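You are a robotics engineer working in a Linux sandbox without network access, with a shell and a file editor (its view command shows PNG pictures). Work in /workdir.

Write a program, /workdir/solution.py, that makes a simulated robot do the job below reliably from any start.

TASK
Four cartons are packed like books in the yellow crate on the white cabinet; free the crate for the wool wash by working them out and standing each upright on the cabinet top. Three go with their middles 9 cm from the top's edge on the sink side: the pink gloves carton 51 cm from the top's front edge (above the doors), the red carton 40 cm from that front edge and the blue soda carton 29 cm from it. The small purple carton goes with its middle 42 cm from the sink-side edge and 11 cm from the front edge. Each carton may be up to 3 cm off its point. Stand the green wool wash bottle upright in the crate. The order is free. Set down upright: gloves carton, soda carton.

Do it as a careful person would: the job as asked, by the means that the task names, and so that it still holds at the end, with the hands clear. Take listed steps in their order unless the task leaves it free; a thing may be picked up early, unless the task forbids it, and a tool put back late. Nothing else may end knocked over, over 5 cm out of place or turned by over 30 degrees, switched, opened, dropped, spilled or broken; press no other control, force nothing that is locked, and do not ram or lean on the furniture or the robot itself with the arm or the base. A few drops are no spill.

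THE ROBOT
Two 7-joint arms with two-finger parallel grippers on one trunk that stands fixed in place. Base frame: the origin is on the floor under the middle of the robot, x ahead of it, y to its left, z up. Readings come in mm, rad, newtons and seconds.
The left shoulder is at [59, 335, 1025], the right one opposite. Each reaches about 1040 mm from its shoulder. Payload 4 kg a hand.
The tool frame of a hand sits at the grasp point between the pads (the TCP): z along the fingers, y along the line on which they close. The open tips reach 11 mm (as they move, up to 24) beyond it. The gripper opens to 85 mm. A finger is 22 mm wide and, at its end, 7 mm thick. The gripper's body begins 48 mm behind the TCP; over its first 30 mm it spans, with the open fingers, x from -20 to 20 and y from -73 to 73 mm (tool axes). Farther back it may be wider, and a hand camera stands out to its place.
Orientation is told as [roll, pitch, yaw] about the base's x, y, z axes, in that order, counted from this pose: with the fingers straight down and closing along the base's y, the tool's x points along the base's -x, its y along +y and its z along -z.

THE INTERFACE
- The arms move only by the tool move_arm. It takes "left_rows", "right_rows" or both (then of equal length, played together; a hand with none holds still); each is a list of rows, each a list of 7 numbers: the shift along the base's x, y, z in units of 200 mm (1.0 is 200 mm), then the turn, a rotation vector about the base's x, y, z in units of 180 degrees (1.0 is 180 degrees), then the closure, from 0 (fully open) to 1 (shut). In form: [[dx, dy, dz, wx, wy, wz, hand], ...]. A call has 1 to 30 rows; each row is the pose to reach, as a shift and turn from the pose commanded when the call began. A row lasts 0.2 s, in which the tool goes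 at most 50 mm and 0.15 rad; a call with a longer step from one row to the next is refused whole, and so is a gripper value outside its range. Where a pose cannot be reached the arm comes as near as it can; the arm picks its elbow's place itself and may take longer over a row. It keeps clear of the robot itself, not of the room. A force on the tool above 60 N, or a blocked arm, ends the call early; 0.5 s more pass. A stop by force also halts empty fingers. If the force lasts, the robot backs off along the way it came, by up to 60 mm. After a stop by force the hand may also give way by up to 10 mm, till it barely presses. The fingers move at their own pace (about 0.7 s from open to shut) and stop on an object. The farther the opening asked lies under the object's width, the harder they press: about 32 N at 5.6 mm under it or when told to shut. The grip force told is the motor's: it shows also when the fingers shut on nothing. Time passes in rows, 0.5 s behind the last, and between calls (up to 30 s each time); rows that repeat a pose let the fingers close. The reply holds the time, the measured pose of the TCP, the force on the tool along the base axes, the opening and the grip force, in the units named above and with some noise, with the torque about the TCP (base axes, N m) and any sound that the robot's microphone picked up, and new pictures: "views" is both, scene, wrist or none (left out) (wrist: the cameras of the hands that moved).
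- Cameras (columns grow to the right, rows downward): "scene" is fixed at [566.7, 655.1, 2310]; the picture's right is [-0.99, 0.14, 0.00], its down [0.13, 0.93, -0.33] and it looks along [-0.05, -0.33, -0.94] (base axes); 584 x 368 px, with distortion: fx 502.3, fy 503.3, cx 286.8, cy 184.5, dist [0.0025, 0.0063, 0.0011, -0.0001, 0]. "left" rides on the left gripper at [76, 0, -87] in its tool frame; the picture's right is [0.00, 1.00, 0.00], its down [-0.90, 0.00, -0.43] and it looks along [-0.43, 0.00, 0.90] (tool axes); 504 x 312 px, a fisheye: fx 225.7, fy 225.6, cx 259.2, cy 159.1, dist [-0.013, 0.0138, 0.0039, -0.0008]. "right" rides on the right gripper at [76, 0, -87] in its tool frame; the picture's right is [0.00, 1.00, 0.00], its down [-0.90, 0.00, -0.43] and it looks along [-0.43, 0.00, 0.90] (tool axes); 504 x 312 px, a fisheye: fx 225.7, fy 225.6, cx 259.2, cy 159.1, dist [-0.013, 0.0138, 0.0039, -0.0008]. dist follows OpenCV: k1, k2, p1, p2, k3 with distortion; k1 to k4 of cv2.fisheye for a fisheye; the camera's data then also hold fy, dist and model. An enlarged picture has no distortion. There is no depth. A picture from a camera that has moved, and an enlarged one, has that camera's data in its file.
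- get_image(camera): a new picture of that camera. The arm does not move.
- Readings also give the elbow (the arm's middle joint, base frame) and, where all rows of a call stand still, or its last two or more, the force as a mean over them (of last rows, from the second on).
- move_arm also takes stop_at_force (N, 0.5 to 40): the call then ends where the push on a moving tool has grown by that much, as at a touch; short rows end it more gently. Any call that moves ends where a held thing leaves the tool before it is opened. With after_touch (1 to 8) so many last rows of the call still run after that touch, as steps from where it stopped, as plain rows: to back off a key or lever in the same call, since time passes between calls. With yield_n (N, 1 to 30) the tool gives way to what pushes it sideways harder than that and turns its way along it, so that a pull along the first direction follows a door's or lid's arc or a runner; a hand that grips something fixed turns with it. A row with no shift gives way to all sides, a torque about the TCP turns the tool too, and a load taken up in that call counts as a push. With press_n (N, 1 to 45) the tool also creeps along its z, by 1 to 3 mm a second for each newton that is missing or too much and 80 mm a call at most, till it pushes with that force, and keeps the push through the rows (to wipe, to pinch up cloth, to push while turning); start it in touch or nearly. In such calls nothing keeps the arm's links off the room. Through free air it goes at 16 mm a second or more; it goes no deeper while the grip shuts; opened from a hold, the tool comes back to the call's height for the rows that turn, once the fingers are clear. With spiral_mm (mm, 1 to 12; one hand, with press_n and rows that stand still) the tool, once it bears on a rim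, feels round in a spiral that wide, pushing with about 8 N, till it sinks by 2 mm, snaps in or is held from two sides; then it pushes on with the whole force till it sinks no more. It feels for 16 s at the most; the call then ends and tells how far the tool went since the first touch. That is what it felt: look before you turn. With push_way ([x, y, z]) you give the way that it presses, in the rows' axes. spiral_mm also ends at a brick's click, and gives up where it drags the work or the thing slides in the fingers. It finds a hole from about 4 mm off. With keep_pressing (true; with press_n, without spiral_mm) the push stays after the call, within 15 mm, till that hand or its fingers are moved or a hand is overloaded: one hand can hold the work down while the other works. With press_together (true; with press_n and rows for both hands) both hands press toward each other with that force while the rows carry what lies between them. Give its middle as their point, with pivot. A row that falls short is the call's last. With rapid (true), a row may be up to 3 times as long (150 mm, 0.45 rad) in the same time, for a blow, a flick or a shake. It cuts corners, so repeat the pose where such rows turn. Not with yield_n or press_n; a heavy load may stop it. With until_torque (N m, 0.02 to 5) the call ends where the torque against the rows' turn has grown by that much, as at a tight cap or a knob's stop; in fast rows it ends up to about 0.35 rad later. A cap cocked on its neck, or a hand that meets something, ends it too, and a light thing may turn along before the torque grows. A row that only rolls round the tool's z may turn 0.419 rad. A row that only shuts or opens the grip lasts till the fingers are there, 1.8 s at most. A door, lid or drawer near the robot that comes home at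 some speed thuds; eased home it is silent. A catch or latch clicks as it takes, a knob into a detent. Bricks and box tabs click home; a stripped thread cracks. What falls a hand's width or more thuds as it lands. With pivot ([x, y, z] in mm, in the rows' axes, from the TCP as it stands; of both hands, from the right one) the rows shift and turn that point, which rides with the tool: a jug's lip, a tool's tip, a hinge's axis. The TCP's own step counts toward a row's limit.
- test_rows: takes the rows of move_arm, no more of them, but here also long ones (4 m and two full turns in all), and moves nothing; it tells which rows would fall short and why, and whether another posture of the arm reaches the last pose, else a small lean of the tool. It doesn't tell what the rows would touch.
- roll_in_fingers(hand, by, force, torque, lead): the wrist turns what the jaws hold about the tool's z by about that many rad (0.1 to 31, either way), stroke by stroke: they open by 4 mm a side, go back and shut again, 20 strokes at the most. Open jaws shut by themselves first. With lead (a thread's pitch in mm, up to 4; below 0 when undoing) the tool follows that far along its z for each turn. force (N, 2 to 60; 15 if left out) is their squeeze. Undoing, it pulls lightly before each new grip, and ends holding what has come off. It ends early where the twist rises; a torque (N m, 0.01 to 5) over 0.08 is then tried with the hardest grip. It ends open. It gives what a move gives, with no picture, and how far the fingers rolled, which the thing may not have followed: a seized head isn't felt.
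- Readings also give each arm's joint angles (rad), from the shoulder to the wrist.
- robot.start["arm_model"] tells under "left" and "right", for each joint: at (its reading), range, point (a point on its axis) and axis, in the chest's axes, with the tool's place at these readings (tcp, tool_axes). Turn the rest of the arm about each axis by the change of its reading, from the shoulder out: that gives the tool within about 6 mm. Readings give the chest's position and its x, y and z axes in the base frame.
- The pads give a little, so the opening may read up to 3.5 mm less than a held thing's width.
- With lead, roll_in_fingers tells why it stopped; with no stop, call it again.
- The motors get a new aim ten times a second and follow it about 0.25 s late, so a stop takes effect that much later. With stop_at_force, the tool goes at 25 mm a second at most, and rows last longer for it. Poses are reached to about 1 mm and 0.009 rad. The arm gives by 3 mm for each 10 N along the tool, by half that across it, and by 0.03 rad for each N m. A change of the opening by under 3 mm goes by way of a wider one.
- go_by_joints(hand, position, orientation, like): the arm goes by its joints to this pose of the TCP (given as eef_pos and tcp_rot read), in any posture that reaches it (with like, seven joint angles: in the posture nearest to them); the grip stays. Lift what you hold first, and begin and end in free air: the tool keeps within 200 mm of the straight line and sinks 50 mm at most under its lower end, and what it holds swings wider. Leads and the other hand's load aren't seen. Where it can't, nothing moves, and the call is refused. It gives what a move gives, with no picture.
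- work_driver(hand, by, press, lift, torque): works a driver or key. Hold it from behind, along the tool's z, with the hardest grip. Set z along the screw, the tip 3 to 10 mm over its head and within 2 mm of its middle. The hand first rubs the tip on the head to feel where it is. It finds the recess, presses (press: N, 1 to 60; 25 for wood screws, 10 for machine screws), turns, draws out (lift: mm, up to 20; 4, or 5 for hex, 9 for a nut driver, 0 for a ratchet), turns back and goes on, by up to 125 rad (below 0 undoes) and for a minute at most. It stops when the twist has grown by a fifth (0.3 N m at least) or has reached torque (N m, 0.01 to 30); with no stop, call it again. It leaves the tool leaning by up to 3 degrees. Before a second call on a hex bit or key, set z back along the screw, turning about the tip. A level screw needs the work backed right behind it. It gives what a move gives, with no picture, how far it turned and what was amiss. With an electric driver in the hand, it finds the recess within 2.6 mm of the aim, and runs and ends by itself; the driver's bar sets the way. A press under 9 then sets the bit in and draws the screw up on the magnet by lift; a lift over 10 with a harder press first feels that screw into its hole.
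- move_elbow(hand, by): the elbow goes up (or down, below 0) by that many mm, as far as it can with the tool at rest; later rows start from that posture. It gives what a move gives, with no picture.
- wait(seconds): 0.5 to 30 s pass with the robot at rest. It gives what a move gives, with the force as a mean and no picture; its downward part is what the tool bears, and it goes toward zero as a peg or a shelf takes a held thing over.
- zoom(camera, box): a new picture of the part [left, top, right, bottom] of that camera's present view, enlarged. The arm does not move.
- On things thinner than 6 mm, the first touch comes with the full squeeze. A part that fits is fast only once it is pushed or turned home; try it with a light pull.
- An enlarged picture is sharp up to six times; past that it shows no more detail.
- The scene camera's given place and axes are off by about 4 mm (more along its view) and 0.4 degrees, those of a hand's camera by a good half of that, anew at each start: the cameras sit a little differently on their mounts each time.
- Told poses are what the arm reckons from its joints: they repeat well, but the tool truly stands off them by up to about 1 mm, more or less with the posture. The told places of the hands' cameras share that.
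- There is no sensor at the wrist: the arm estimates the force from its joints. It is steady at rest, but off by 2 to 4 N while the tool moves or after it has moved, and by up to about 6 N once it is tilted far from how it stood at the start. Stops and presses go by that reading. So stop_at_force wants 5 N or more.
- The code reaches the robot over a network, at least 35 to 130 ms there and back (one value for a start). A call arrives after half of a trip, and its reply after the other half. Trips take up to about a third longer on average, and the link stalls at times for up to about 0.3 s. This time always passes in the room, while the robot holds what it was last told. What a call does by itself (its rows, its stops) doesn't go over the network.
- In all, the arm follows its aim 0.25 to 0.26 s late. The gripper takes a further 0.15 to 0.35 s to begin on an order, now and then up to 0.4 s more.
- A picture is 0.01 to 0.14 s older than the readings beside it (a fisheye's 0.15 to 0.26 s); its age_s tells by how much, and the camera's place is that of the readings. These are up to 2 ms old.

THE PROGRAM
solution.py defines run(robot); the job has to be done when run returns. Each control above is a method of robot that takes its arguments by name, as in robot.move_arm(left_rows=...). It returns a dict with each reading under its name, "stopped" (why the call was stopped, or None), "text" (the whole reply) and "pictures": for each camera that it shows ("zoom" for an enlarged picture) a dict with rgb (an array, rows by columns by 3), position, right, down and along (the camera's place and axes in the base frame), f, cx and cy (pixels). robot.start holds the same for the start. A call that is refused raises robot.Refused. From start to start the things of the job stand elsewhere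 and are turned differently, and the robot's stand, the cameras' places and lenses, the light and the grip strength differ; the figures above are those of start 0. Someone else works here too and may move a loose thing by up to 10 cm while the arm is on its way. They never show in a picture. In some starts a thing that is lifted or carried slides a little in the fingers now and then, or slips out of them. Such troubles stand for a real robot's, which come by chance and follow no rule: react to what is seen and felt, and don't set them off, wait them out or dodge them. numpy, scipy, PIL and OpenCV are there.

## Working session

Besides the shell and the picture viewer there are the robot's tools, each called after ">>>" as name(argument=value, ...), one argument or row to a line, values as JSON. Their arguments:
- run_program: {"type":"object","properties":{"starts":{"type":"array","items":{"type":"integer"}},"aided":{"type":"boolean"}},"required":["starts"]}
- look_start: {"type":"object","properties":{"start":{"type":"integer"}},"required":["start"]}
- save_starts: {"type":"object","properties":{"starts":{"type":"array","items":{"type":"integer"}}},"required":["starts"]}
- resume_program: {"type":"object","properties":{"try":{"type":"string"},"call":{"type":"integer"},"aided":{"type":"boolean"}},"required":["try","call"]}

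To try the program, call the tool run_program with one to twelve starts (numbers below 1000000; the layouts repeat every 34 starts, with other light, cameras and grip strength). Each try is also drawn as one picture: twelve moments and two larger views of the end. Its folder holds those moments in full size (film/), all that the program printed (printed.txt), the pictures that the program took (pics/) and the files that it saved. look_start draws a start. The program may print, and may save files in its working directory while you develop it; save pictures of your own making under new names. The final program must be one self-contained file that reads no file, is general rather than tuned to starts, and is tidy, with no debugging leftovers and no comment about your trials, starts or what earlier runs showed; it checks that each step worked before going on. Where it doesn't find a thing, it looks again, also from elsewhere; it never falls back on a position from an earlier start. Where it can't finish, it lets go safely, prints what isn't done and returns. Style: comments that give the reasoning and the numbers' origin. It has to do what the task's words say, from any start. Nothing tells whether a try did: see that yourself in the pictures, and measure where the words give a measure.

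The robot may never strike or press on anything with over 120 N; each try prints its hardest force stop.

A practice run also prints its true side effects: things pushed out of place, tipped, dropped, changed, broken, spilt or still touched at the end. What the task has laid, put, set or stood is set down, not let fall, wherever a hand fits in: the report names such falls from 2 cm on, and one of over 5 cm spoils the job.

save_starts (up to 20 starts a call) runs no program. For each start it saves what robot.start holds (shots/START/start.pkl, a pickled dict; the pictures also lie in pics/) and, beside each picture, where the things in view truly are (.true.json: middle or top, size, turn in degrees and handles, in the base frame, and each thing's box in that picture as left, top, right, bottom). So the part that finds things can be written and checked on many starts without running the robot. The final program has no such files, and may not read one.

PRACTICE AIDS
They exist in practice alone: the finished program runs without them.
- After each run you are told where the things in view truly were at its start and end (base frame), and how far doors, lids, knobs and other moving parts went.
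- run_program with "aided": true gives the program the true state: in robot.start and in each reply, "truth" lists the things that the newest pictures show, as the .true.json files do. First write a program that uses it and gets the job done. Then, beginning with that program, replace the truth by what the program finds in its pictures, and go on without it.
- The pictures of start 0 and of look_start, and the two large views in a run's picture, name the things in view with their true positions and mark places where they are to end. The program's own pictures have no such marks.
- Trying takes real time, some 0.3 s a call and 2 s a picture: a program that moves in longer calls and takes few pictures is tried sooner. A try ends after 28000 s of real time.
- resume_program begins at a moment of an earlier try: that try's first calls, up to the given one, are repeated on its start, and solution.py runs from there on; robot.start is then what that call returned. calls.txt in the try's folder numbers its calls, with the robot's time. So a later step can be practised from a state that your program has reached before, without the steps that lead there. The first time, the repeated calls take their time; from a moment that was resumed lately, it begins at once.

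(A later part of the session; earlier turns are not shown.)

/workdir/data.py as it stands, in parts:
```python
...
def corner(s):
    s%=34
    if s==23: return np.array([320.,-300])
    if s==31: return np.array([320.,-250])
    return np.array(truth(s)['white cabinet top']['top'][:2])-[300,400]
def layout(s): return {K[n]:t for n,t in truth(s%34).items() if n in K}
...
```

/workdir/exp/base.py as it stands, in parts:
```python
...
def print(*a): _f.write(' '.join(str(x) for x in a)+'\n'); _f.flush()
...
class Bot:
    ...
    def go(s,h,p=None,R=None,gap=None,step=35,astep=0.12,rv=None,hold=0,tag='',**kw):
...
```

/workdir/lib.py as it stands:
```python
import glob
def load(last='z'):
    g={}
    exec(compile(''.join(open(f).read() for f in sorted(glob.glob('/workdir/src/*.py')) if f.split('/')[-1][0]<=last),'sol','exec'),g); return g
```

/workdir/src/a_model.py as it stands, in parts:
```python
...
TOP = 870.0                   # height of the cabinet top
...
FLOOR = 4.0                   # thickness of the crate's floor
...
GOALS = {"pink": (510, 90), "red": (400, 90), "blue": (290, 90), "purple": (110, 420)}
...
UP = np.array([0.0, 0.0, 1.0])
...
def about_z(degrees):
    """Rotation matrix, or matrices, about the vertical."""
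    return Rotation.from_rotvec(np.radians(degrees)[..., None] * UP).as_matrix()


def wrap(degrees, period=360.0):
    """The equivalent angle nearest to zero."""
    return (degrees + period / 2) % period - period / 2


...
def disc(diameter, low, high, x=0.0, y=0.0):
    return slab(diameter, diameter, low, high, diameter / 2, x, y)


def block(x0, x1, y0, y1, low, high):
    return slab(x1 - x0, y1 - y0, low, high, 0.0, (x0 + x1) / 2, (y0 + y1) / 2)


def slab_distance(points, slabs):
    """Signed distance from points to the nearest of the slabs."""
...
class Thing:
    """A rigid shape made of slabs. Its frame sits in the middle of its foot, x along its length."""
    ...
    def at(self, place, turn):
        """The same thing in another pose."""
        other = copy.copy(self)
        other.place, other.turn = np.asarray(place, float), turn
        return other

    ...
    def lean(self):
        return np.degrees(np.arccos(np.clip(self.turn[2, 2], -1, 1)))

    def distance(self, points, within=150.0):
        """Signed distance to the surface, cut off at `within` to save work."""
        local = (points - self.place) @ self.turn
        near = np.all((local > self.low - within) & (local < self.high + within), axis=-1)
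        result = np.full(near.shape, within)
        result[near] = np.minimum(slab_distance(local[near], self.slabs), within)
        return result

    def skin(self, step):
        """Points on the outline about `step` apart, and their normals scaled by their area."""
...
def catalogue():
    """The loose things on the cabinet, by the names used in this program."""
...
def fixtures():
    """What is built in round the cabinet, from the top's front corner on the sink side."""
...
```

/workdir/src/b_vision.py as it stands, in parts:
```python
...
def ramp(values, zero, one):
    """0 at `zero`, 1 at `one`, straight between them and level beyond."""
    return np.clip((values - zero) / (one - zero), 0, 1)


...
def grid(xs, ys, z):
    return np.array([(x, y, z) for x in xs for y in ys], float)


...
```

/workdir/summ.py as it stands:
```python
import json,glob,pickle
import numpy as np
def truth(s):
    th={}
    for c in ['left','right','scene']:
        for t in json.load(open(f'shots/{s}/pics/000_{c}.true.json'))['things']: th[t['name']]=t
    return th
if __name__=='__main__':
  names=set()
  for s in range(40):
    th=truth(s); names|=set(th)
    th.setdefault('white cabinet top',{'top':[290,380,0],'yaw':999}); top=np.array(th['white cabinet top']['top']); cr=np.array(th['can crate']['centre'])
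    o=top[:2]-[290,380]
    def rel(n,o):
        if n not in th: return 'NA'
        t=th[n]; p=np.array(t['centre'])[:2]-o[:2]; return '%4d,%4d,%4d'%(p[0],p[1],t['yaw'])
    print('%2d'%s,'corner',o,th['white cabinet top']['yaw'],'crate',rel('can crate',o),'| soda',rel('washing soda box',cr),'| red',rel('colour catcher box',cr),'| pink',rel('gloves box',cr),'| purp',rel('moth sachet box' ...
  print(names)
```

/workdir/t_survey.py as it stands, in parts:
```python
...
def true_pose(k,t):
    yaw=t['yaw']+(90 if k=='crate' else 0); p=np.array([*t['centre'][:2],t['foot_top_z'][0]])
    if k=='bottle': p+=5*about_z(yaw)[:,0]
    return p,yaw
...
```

```bash
cd /workdir && cat > src/c_plan.py <<'E'
# ------------------------------------------------------------------ planning
# A pose of a hand is [x, y, z, heading, tilt]. The fingers close level and across the heading.
# At tilt 0 they point down, at 90 along the heading, with the camera on the upper side.

WRIST, FOREARM, UPPER_ARM = 309.0, 314.0, 421.0     # lengths in the robot's arm model
RISE = np.array([0.0, 0.0, 1.0, 0.0, 0.0])          # 1 mm up, as a change of pose
SWING = np.array([1.0, 1.0, 1.0, 2.5, 3.5])         # about how far the hand's parts move, per unit
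ROOMY = 30.0      # more clearance than this brings nothing
SAG = 15.0        # kept free under a carried thing, as it may slide in the fingers


def tool_axes(poses):
    heading, tilt = np.moveaxis(np.radians(np.asarray(poses)[..., 3:]), -1, 0)
    ahead = np.stack([np.cos(heading), np.sin(heading), 0 * heading], axis=-1)
    sin, cos = np.sin(tilt)[..., None], np.cos(tilt)[..., None]
    return np.stack([cos * ahead + sin * UP, np.cross(ahead, UP), sin * ahead - cos * UP], axis=-1)


def tip_reach(gap):
    """How far the fingertips stand beyond the TCP; they swing forward as they close."""
    return float(np.interp(gap, [0, 40, 60, 85], [24, 22.3, 20, 11]))


def hand_balls(gap):
    """Balls that cover the hand, as rows of x, y, z (tool axes) and radius."""
    tip, pad = tip_reach(gap), gap / 2
    finger = [(x, pad + 3.5, tip - 4, 4) for x in (-7, 7)]
    finger += [(x, pad + 6.5, tip - z, 6.5) for x in (-4.5, 4.5) for z in (13, 22, 31)]
    finger += [(0, pad + 16, tip - 50, 14), (0, pad / 2 + 37, tip / 2 - 56, 14),
               (0, pad / 3 + 46, -75, 14), (0, 25, -70, 23), (55, 24, -153, 22)]
    body = [(0, 0, -70, 23), (-36, 0, -100, 26), (52, 0, -110, 18), (80, 0, -100, 24),
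            (0, 0, -115, 38), (0, 0, -150, 42)] + [(0, 0, z, 48) for z in (-190, -230, -270, -WRIST)]
    return np.array(finger + [(x, -y, z, r) for x, y, z, r in finger] + body, float)


def probe_points(thing):
    """Points that stand for a thing in a clearance test: its foot closely, the rest sparsely."""
    _, half, radius = thing.slabs[0]
    foot = grid(*(np.linspace(-side, side, int(side / 6) + 1) for side in half[:2]), 0.0)
    core = np.clip(foot, radius - half, half - radius) * [1, 1, 0]
    beyond = np.linalg.norm(foot - core, axis=1, keepdims=True)
    foot = core + (foot - core) * np.minimum(1, radius / (beyond + 1e-9))
    return np.vstack([foot, thing.skin(45)[0]]) @ thing.turn.T + thing.place


class Balls:
    """An obstacle made of balls: the other arm."""

    def __init__(self, middles, radii):
        self.middles, self.radii = middles, radii

    def distance(self, points, within):
        least = within
        for middle, radius in zip(self.middles, self.radii):
            least = np.minimum(least, np.linalg.norm(points - middle, axis=-1) - radius)
        return least


class Reach:
    """The shape of one arm, with a given opening and load, among given obstacles."""

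    def __init__(self, shoulder, gap, obstacles=(), load=None):
        self.shoulder, self.obstacles = shoulder, obstacles
        self.load = np.zeros((0, 3)) if load is None else load     # points in tool axes
        self.hand = np.vstack([hand_balls(gap), np.pad(self.load, ((0, 0), (0, 1)))])

    def shape(self, poses):
        """Middles and radii of the balls, and how many mm of reach are to spare."""
        axes = tool_axes(poses)
        wrist = poses[:, :3] - WRIST * axes[:, :, 2]
        span = np.linalg.norm(wrist - self.shoulder, axis=1, keepdims=True)
        along = (wrist - self.shoulder) / span
        upward = UP - along * along[:, 2:]
        upward /= np.linalg.norm(upward, axis=1, keepdims=True) + 1e-9
        run = (span ** 2 + UPPER_ARM ** 2 - FOREARM ** 2) / (2 * span)
        bend = np.sqrt(np.maximum(UPPER_ARM ** 2 - run ** 2, 0))
        forearm = self.shoulder + run * along + bend * upward - wrist
        # The elbow is taken to be up. The arm may swing it aside, so the balls grow toward it.
        parts = np.linspace(0.2, 1, 5)
        middles = np.hstack([poses[:, None, :3] + self.hand[:, :3] @ axes.transpose(0, 2, 1),
                             wrist[:, None] + parts[:, None] * forearm[:, None]])
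        radii = np.hstack([np.tile(self.hand[:, 3], (len(poses), 1)), 48 + 0.3 * bend * parts])
        # Limits: the stretched and the folded elbow, and the wrist's bend of 2 rad.
        wrist_bend = np.arccos(np.clip(-(forearm * axes[:, :, 2]).sum(axis=1) / FOREARM, -1, 1))
        spare = np.min([728 - span[:, 0], span[:, 0] - 270, (1.98 - wrist_bend) * 150], axis=0)
        return middles, radii, spare

    def room(self, poses):
        """For each pose the least clearance (-1 out of reach) and the reach to spare."""
        middles, radii, spare = self.shape(poses)
        least = np.where(spare < 0, -1.0, ROOMY)
        for obstacle in self.obstacles:
            least = np.minimum(least, (obstacle.distance(middles, radii + ROOMY) - radii).min(axis=1))
        return least, spare

    def price(self, poses, need):
        """The cost of a mm of travel at each pose: more where it is tight or a load is high."""
        clear, spare = self.room(poses)
        price = 1 + ((ROOMY - clear) / 7) ** 2 + 3 * ramp(spare, 25, 0)
        if len(self.load):
            price += np.maximum(poses[:, 2] + self.load[:, 0].mean() - TOP - 150, 0) / 150
        return np.where(clear < need, np.inf, price)

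    def path_costs(self, paths, need):
        """Costs of paths with equally many corners, sampled every 12 mm or closer."""
        total = np.zeros(len(paths))
        for starts, ends in zip(paths.transpose(1, 0, 2), paths.transpose(1, 0, 2)[1:]):
            lengths = np.linalg.norm((ends - starts) * SWING, axis=1)
            poses = np.linspace(starts, ends, int(lengths.max() / 12) + 2)
            total += self.price(poses.reshape(-1, 5), need).reshape(len(poses), -1).mean(axis=0) \
                * (lengths + 1)
        return total

    def route(self, start, goal):
        """Corners of a cheap, clear path between two poses, or None.

        A roadmap of random poses is searched; its edges are tested only as paths ask for them.
        """
        ends = np.array([start, goal])
        need = min(10.0, self.room(ends)[0].min() - 0.5)
        straight = self.path_costs(ends[None], need)[0]
        if straight < 1.3 * (np.linalg.norm((goal - start) * SWING) + 1):
            return ends
        # A load keeps its tilt unless the goal asks for another; an empty hand may lean.
        spread = np.array([130, 150, 0, 30, 0 if len(self.load) else 15])
        random = np.random.default_rng(0)
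        nodes = np.vstack([
            ends, *(np.linspace(start, goal, 6) + rise * RISE for rise in (0, 40, 80, 130, 190)),
            np.linspace(start, goal, 400) + random.normal(0, 0.4, (400, 5)) * spread
            + random.uniform(-1, 1, (400, 1)) * np.maximum(abs(goal - start) * RISE, 60 * RISE),
            random.uniform(ends.min(axis=0) - spread, ends.max(axis=0) + spread + 200 * RISE, (500, 5))])
        prices = self.price(nodes, need)
        nodes, prices = nodes[np.isfinite(prices)], prices[np.isfinite(prices)]
        if len(nodes) < 2 or not np.array_equal(nodes[:2], ends):
            return None
        lengths = np.linalg.norm((nodes[:, None] - nodes) * SWING, axis=-1) + 1
        near = lengths <= np.sort(lengths, axis=1)[:, min(18, len(nodes) - 1), None]
        costs = np.where(near | near.T, lengths * (prices[:, None] + prices) / 2, 0)
        tested = np.zeros_like(near)
        while True:
            before = dijkstra(costs, indices=0, return_predecessors=True)[1]
            if before[1] < 0:
                return None
            path = [1]
            while path[0]:
                path.insert(0, before[path[0]])
            edges = np.array([edge for edge in zip(path, path[1:]) if not tested[edge]])
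            if not len(edges):
                return self.smooth(nodes[path], need, spread, random)
            a, b = edges.T
            costs[a, b] = costs[b, a] = np.nan_to_num(self.path_costs(nodes[edges], need), posinf=0)
            tested[a, b] = tested[b, a] = True

    def smooth(self, path, need, spread, random):
        """Drops corners that aren't needed and moves the others to where the path is cheaper."""
        for size in (0.25, 0.15, 0.08):
            index = 1
            while index < len(path) - 1:
                trials = np.tile(path[index - 1:index + 2], (14, 1, 1))
                trials[1, 1] = trials[0, ::2].mean(axis=0)
                trials[2:, 1] += random.normal(0, size, (12, 5)) * (spread + 100 * RISE)
                costs = self.path_costs(trials, need)
                if costs[1] < 1.03 * costs.min():
                    path = np.delete(path, index, axis=0)
                else:
                    path[index] = trials[np.argmin(costs), 1]
                    index += 1
        return path


E
python3 - <<'E'
s=open('/workdir/src/a_model.py').read()
s=s.replace('''        """Signed distance to the surface, cut off at `within` to save work."""
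        local = (points - self.place) @ self.turn
        near = np.all((local > self.low - within) & (local < self.high + within), axis=-1)
        result = np.full(near.shape, within)
        result[near] = np.minimum(slab_distance(local[near], self.slabs), within)
        return result
''','''        """Signed distance to the surface; only roughly beyond `within`, to save work."""
        local = (points - self.place) @ self.turn
        x, y, z = np.moveaxis(np.maximum(self.low - local, local - self.high), -1, 0)
        result = np.maximum(np.maximum(x, y), z)
        near = result < within
        if near.any():
            result[near] = slab_distance(local[near], self.slabs)
        return result
''')
open('/workdir/src/a_model.py','w').write(s)
E
cat > src/d_world.py <<'E'
# ------------------------------------------------------------ grasps and plans

CAP, CAP_HEIGHT = 34.0, 31.0     # the wool wash's cap above its collar: width and height


def grip_width(thing):
    return thing.size[1] if thing.white_end else CAP


def open_width(thing):
    """The opening on the way in: room for the cameras' error, yet slim among the neighbours."""
    return grip_width(thing) + (20 if thing.white_end else 30)


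def grasp_pose(thing, heading, tilt, depth):
    """The pose that has the pads over the thing's middle and their lowest corner `depth` under its top."""
    tip, sin, cos = tip_reach(grip_width(thing)), np.sin(np.radians(tilt)), np.cos(np.radians(tilt))
    top = thing.place + thing.turn[:, 2] * thing.high[2]
    # The part of a pad that bears lies round a point 14 mm from the tip; a pad is 22 mm wide.
    x, y, _ = top - (tip - 14) * sin * about_z(heading)[:, 0]
    return np.array([x, y, top[2] - depth + tip * cos + 11 * sin, heading, tilt])


def full_depth(thing, tilt):
    """How deep the fingers go: till a carton nears their inner links, or they near the collar."""
    if not thing.white_end:
        return CAP_HEIGHT - 2.5
    return min(40.0, 49 * np.cos(np.radians(tilt)) - 9 * np.sin(np.radians(tilt)))


def in_tool(pose, points):
    return (points - pose[:3]) @ tool_axes(pose)


def carried(thing, grasp, pose):
    """Where a thing taken at one pose of the hand is at another."""
    turn = tool_axes(pose) @ tool_axes(grasp).T
    return thing.at(pose[:3] + turn @ (thing.place - grasp[:3]), turn @ thing.turn)


def tightness(clear, spare):
    """A cost for a pose at which the hand works; infinite where it would touch or can't reach."""
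    return np.where(clear > 2, 400 / (np.maximum(clear, 0) + 4), np.inf) + 12 * ramp(spare, 40, 0)


class Plan:
    """One way to move a thing: the arm, its grasp, and the pose in which it lets go."""

    def __init__(self, cost, side, grasp, depth, release, clear):
        self.cost, self.side, self.grasp, self.depth = cost, side, grasp, depth
        self.release, self.clear = release, clear


class World:
    """Where everything is thought to be, and what the arms could do there."""

    def __init__(self, shoulders):
        self.shoulders = shoulders
        self.things = catalogue()
        self.corner, self.turn = None, None
        # The robot's own camera mast, and the beam that carries its arms.
        self.fixed = [Thing("robot", [disc(80, 0, 1900), block(-100, 130, -470, 470, 0, 900)])
                      .at(np.zeros(3), np.eye(3))]

    def set_top(self, corner, turn):
        self.corner, self.turn = corner, turn
        self.fixed = self.fixed[:1] + [fixture.at(corner, turn) for fixture in fixtures()]

    def on_top(self, from_front, from_sink):
        return self.corner + self.turn @ [from_front, from_sink, 0.0]

    def others(self, key):
        return [thing for name, thing in self.things.items() if name != key and thing.place is not None]

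    def obstacles(self, key=None, shut_crate=False):
        """All but one thing. To a load in transit the crate is a solid block."""
        found = self.fixed + self.others(key)
        if shut_crate:
            found = [Thing(thing.name, thing.outline).at(thing.place, thing.turn) for thing in found]
        return found

    def in_crate(self, point):
        crate = self.things["crate"]
        return bool(np.all(np.abs((point - crate.place) @ crate.turn)[:2] < crate.high[:2]))

    def floor_at(self, point):
        return TOP + FLOOR * self.in_crate(point)

    def miss(self, key):
        """How far a carton's middle is from its point."""
        return np.linalg.norm((self.things[key].middle - self.on_top(*GOALS[key]))[:2])

    def bearing(self, side, point):
        x, y = (point - self.shoulders[side])[:2]
        return np.degrees(np.arctan2(y, x))

    def free_depth(self, key, side, heading, tilt, gap, thing=None):
        """The deepest grasp whose fingers stay clear of the neighbours, and that clearance."""
        thing = thing or self.things[key]
        depths = np.arange(full_depth(thing, tilt), 11, -1.0)
        poses = grasp_pose(thing, heading, tilt, 0) - depths[:, None] * RISE
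        # The tips reach further once they have closed, so both openings are tried.
        clear = np.min([Reach(self.shoulders[side], width, self.obstacles(key)).room(poses)[0]
                        for width in (gap, grip_width(thing))], axis=0)
        index = np.argmax(clear > 3.5)
        return depths[index], clear[index]

    def grasps(self, key):
        """Ways to take an upright thing, the best first: cost, side, pose, depth."""
        thing, found = self.things[key], []
        for side, shoulder in self.shoulders.items():
            bearing = self.bearing(side, thing.place)
            if thing.white_end:
                ways = itertools.product([bearing + wrap(thing.yaw - bearing, 180)], range(0, 60, 5))
            else:
                ways = itertools.product(bearing + np.arange(-40, 41, 10), range(30, 91, 10))
            poses = np.array([grasp_pose(thing, *way, 0) for way in ways])
            arm = Reach(shoulder, open_width(thing), self.obstacles(key))
            # The hand is judged just above the top, as the neighbours only limit its depth.
            costs = tightness(*arm.room(poses + 15 * RISE)) + 0.06 * np.abs(poses[:, 3] - bearing)
            costs += 0.15 * np.abs(poses[:, 4] - (10 if thing.white_end else 60))
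            for index in np.argsort(costs)[:12]:
                heading, tilt = poses[index, 3:]
                if np.isfinite(costs[index]):
                    depth, clear = self.free_depth(key, side, heading, tilt, open_width(thing))
                    if clear > 3.5:
                        found.append((costs[index] - 0.3 * depth, side, poses[index] - depth * RISE, depth))
        return sorted(found, key=lambda way: way[0])

    def plans(self, key, spots, spot_costs, liked_heading=None):
        """Ways to stand a thing on one of the spots, the best for each grasp, the cheapest first."""
        thing, found = self.things[key], []
        floors = np.array([self.floor_at(spot) for spot in spots])
        for cost, side, grasp, depth in self.grasps(key):
            bearing = self.bearing(side, spots[np.argmin(spot_costs)])
            headings = bearing + np.arange(-40, 81, 10) * -np.sign(self.shoulders[side][1])
            liked = bearing if liked_heading is None else liked_heading
            poses = np.array([[*(np.append(spot[:2], floor)
                                 + about_z(heading - grasp[3]) @ (grasp[:3] - thing.place)), heading, grasp[4]]
                              for spot, floor in zip(spots, floors) for heading in headings])
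            # The load's foot is raised, so that what it is to stand on doesn't count as in the way.
            points = probe_points(thing)
            points[:, 2] = np.maximum(points[:, 2], thing.place[2] + ROOMY + FLOOR)
            arm = Reach(self.shoulders[side], grip_width(thing) + 14, self.obstacles(key),
                        in_tool(grasp, points))
            clear, spare = np.min([arm.room(poses + rise * RISE) for rise in (0, 45)], axis=0)
            costs = (tightness(clear, spare) + np.repeat(spot_costs, len(headings))
                     + (0.06 if liked_heading is None else 0.3) * np.abs(poses[:, 3] - liked))
            best = np.argmin(costs)
            if np.isfinite(costs[best]):
                found.append(Plan(cost + costs[best], side, grasp, depth, poses[best], clear[best]))
        return sorted(found, key=lambda plan: plan.cost)

    def plans_to_goal(self, key):
        if key == "bottle":
            offsets = grid((-20, 0, 20), (-30, 0, 30), 0)
            return self.plans(key, self.things["crate"].place + offsets, np.linalg.norm(offsets, axis=1) / 10)
        # Up to half of the tolerance may be spent on room; the rest is for the measuring error.
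        offsets = np.array([[0, 0, 0]] + [size * about_z(angle)[:, 0] for size, step in ((7, 90), (14, 45))
                                          for angle in np.arange(0.0, 360, step)])
        # The points in the row are closer together than the cartons are long, so the two nearer
        # ones stand askew like parked cars, which also leaves room for the fingers between them.
        askew = 65 + np.degrees(np.arcsin(self.turn[1, 0])) if key in ("red", "blue") else None
        return self.plans(key, self.on_top(*GOALS[key]) + offsets,
                          np.linalg.norm(offsets, axis=1) ** 2 / 25, askew)

    def plans_to_make_way(self):
        """Ways to stand the wool wash close by, but well back from the cartons' row."""
        bottle = self.things["bottle"]
        spots = np.array([self.on_top(x, y) for x in range(380, 561, 20) for y in range(240, 321, 20)])
        from_sink = (spots - self.corner) @ self.turn[:, 1]
        return self.plans("bottle", spots, np.linalg.norm(spots - bottle.place, axis=1) / 25
                          + 8 * ramp(from_sink, 280, 230))

    def bottle_in_the_way(self, keys):
        """Whether the wool wash costs one of these cartons the room it needs at its point."""
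        trial = copy.copy(self)
        trial.things = dict(self.things)
        for key in keys:
            plans = trial.plans_to_goal(key)
            if plans:
                plan = plans[0]
                trial.things[key] = carried(trial.things[key], plan.grasp, plan.release)
                arm = Reach(self.shoulders[plan.side], grip_width(trial.things[key]) + 14,
                            [self.things["bottle"]], in_tool(plan.release, probe_points(trial.things[key])))
                if arm.room(plan.release + np.outer([0, 45], RISE))[0].min() > 15:
                    continue
            return True
        return False

    def carry_route(self, key, side, grasp, release, other_arm):
        """A path that lifts straight out, travels clear of everything and ends over the release."""
        thing = self.things[key]
        points = probe_points(thing)
        points[:, 2] -= SAG * (points[:, 2] < thing.place[2] + 1)
        arm = Reach(self.shoulders[side], grip_width(thing),
                    self.obstacles(key, shut_crate=True) + [other_arm], in_tool(grasp, points))
        ends = []
        for pose in (grasp, release):
            poses = pose + np.arange(25, 260, 4)[:, None] * RISE
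            clear = arm.room(poses)[0]
            ends.append(poses[np.argmax(clear >= min(14, clear.max()))])
        return arm.route(*ends) if arm.room(np.array(ends))[0].min() > 4 else None


E
cat > t_plan.py <<'E'
import lib,sys,time; globals().update(lib.load('d'))
from data import *
from t_survey import true_pose
SH={'left':np.array([59,335,1025.]),'right':np.array([59,-335,1025.])}
far=Balls(np.array([[0,0,-1000.]]),[1])
def world(s):
    W=World(SH); W.set_top(np.append(corner(s),TOP),np.eye(3))
    for k,t in layout(s).items(): p,y=true_pose(k,t); W.things[k]=W.things[k].at(p,about_z(wrap(y,180)))
    return W
def do(W,k,plans,out):
    for i,p in enumerate(plans[:4]):
        r=W.carry_route(k,p.side,p.grasp,p.release,far)
        if r is not None: break
    else: out.append(f'{k} FAIL({len(plans)})'); return
    th=W.things[k]; pts=probe_points(th); arm=Reach(SH[p.side],grip_width(th),W.obstacles(k,True),in_tool(p.grasp,pts))
    P=np.vstack([np.linspace(a,b,20) for a,b in zip(r,r[1:])]); mc=arm.room(P)[0].min(); W.things[k]=carried(th,p.grasp,p.release)
    out.append('%s%s %s t%d a%d>%d d%d c%d/%d m%d h%d v%d'%(k[:3],'*'*i,p.side[0],p.grasp[4],p.grasp[3],p.release[3],p.depth,p.clear,mc,W.miss(k) if k in GOALS else 0,(r[:,2]-p.grasp[2]).max(),(r[:,1]-W.corner[1]).min()))
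if __name__=='__main__':
  for s in eval(sys.argv[1]):
    W=world(s); t0=time.time(); out=[]
    if W.bottle_in_the_way(['pink','blue','red']): do(W,'bottle',W.plans_to_make_way(),out)
    for k in ['pink','blue','red','purple','bottle']: do(W,k,W.plans_to_goal(k),out)
    print(s,'%ds'%(time.time()-t0),'|'.join(out),flush=True)
E
export OMP_NUM_THREADS=1 OPENBLAS_NUM_THREADS=1; timeout 560 python3 t_plan.py "[0,2,6,7,10,32]"
```

```text
0 7s pin r t35 a0>12 d27 c25/25 m0 h191 v81|blu r t10 a0>67 d17 c30/4 m0 h200 v81|red r t30 a0>64 d37 c14/20 m7 h186 v86|pur l t10 a0>-3 d40 c20/24 m7 h131 v194|bottle FAIL(24)
2 6s pin r t35 a0>12 d27 c30/29 m0 h191 v81|blu r t10 a0>67 d17 c30/4 m0 h200 v81|red r t30 a0>64 d37 c14/16 m7 h179 v86|pur l t10 a0>-3 d40 c20/24 m7 h131 v194|bot r t60 a27>41 d28 c30/29 m0 h144 v239
6 10s bot r t60 a19>26 d28 c28/29 m0 h79 v168|pin r t35 a0>12 d27 c30/29 m0 h191 v88|blu r t10 a0>67 d23 c30/14 m0 h204 v88|red r t30 a0>64 d37 c14/20 m7 h139 v86|pur r t10 a0>53 d40 c30/29 m0 h142 v115|bot r t60 a26>35 d28 c30/29 m0 h226 v165
7 5s pin r t45 a0>15 d27 c30/29 m0 h191 v88|blu r t15 a0>60 d17 c30/29 m0 h211 v69|red r t45 a0>67 d28 c14/19 m7 h189 v-56|pur l t10 a0>-15 d40 c30/29 m0 h142 v115|bottle FAIL(12)
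10 6s pin r t55 a0>14 d20 c30/29 m0 h191 v88|blu r t25 a0>59 d23 c29/13 m0 h206 v77|red r t55 a0>66 d20 c14/19 m7 h149 v77|pur l t10 a0>-13 d40 c30/29 m0 h131 v159|bot r t90 a25>25 d28 c30/19 m0 h139 v208
32 4s pin l t40 a0>-14 d27 c30/29 m0 h191 v87|blu* l t10 a0>20 d17 c15/15 m7 h197 v89|red l t15 a0>-46 d40 c5/4 m7 h134 v91|pur l t10 a0>19 d40 c30/29 m0 h131 v139|bot l t60 a28>6 d28 c30/14 m0 h228 v193
```

```bash
cd /workdir && ls -la . src exp
```

```text
.:
total 116
drwxr-xr-x  9 agent agent 4096 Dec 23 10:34 .
drwxr-xr-x 22 root  root  4096 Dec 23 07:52 ..
-rw-r--r--  1 agent agent 1305 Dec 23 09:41 an6.py
-rw-r--r--  1 agent agent  841 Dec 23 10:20 an_bird.py
-rw-r--r--  1 agent agent 2102 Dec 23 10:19 an_col.py
-rw-r--r--  1 agent agent 1567 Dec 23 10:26 an_fitshape.py
-rw-r--r--  1 agent agent 3236 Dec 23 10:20 an_shape.py
-rw-r--r--  1 agent agent 1388 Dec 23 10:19 data.py
drwxr-xr-x  2 agent agent 4096 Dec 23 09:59 exp
-rw-r--r--  1 agent agent 1617 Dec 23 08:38 geo.py
-rw-r--r--  1 agent agent 1852 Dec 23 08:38 kin0.py
-rw-r--r--  1 agent agent  186 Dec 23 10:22 lib.py
-rw-r--r--  1 agent agent    0 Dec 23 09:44 log.txt
-rw-r--r--  1 agent agent  556 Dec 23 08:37 mont.py
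drwxr-xr-x  2 agent agent 4096 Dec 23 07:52 pics
drwxr-xr-x 30 agent agent 4096 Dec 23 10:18 runs
drwxr-xr-x 42 agent agent 4096 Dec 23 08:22 shots
-rwxr-xr-x  1 agent agent  210 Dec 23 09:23 show.sh
-rw-r--r--  1 agent agent 3532 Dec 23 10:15 solution.py
drwxr-xr-x  2 agent agent 4096 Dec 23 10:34 src
drwxr-xr-x  3 agent agent 4096 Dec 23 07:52 start0
-rw-r--r--  1 agent agent  946 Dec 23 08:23 summ.py
-rw-r--r--  1 agent agent 2018 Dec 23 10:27 t_close.py
-rw-r--r--  1 agent agent 1935 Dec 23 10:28 t_hand.py
-rw-r--r--  1 agent agent 1418 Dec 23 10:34 t_plan.py
-rw-r--r--  1 agent agent 1538 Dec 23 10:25 t_survey.py
drwxr-xr-x  2 agent agent 4096 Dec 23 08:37 v
-rw-r--r--  1 agent agent  957 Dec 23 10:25 viz.py

exp:
total 32
drwxr-xr-x 2 agent agent 4096 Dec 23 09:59 .
drwxr-xr-x 9 agent agent 4096 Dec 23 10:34 ..
-rw-r--r-- 1 agent agent 1864 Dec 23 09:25 base.py
-rw-r--r-- 1 agent agent 2144 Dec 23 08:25 e1.py
-rw-r--r-- 1 agent agent 3508 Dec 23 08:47 e2.py
-rw-r--r-- 1 agent agent 4950 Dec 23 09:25 e3.py
-rw-r--r-- 1 agent agent 1668 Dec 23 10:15 e4.py

src:
total 56
drwxr-xr-x 2 agent agent  4096 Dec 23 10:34 .
drwxr-xr-x 9 agent agent  4096 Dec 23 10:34 ..
-rw-r--r-- 1 agent agent  8646 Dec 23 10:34 a_model.py
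-rw-r--r-- 1 agent agent 10609 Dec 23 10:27 b_vision.py
-rw-r--r-- 1 agent agent  8946 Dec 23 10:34 c_plan.py
-rw-r--r-- 1 agent agent 10619 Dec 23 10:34 d_world.py
```

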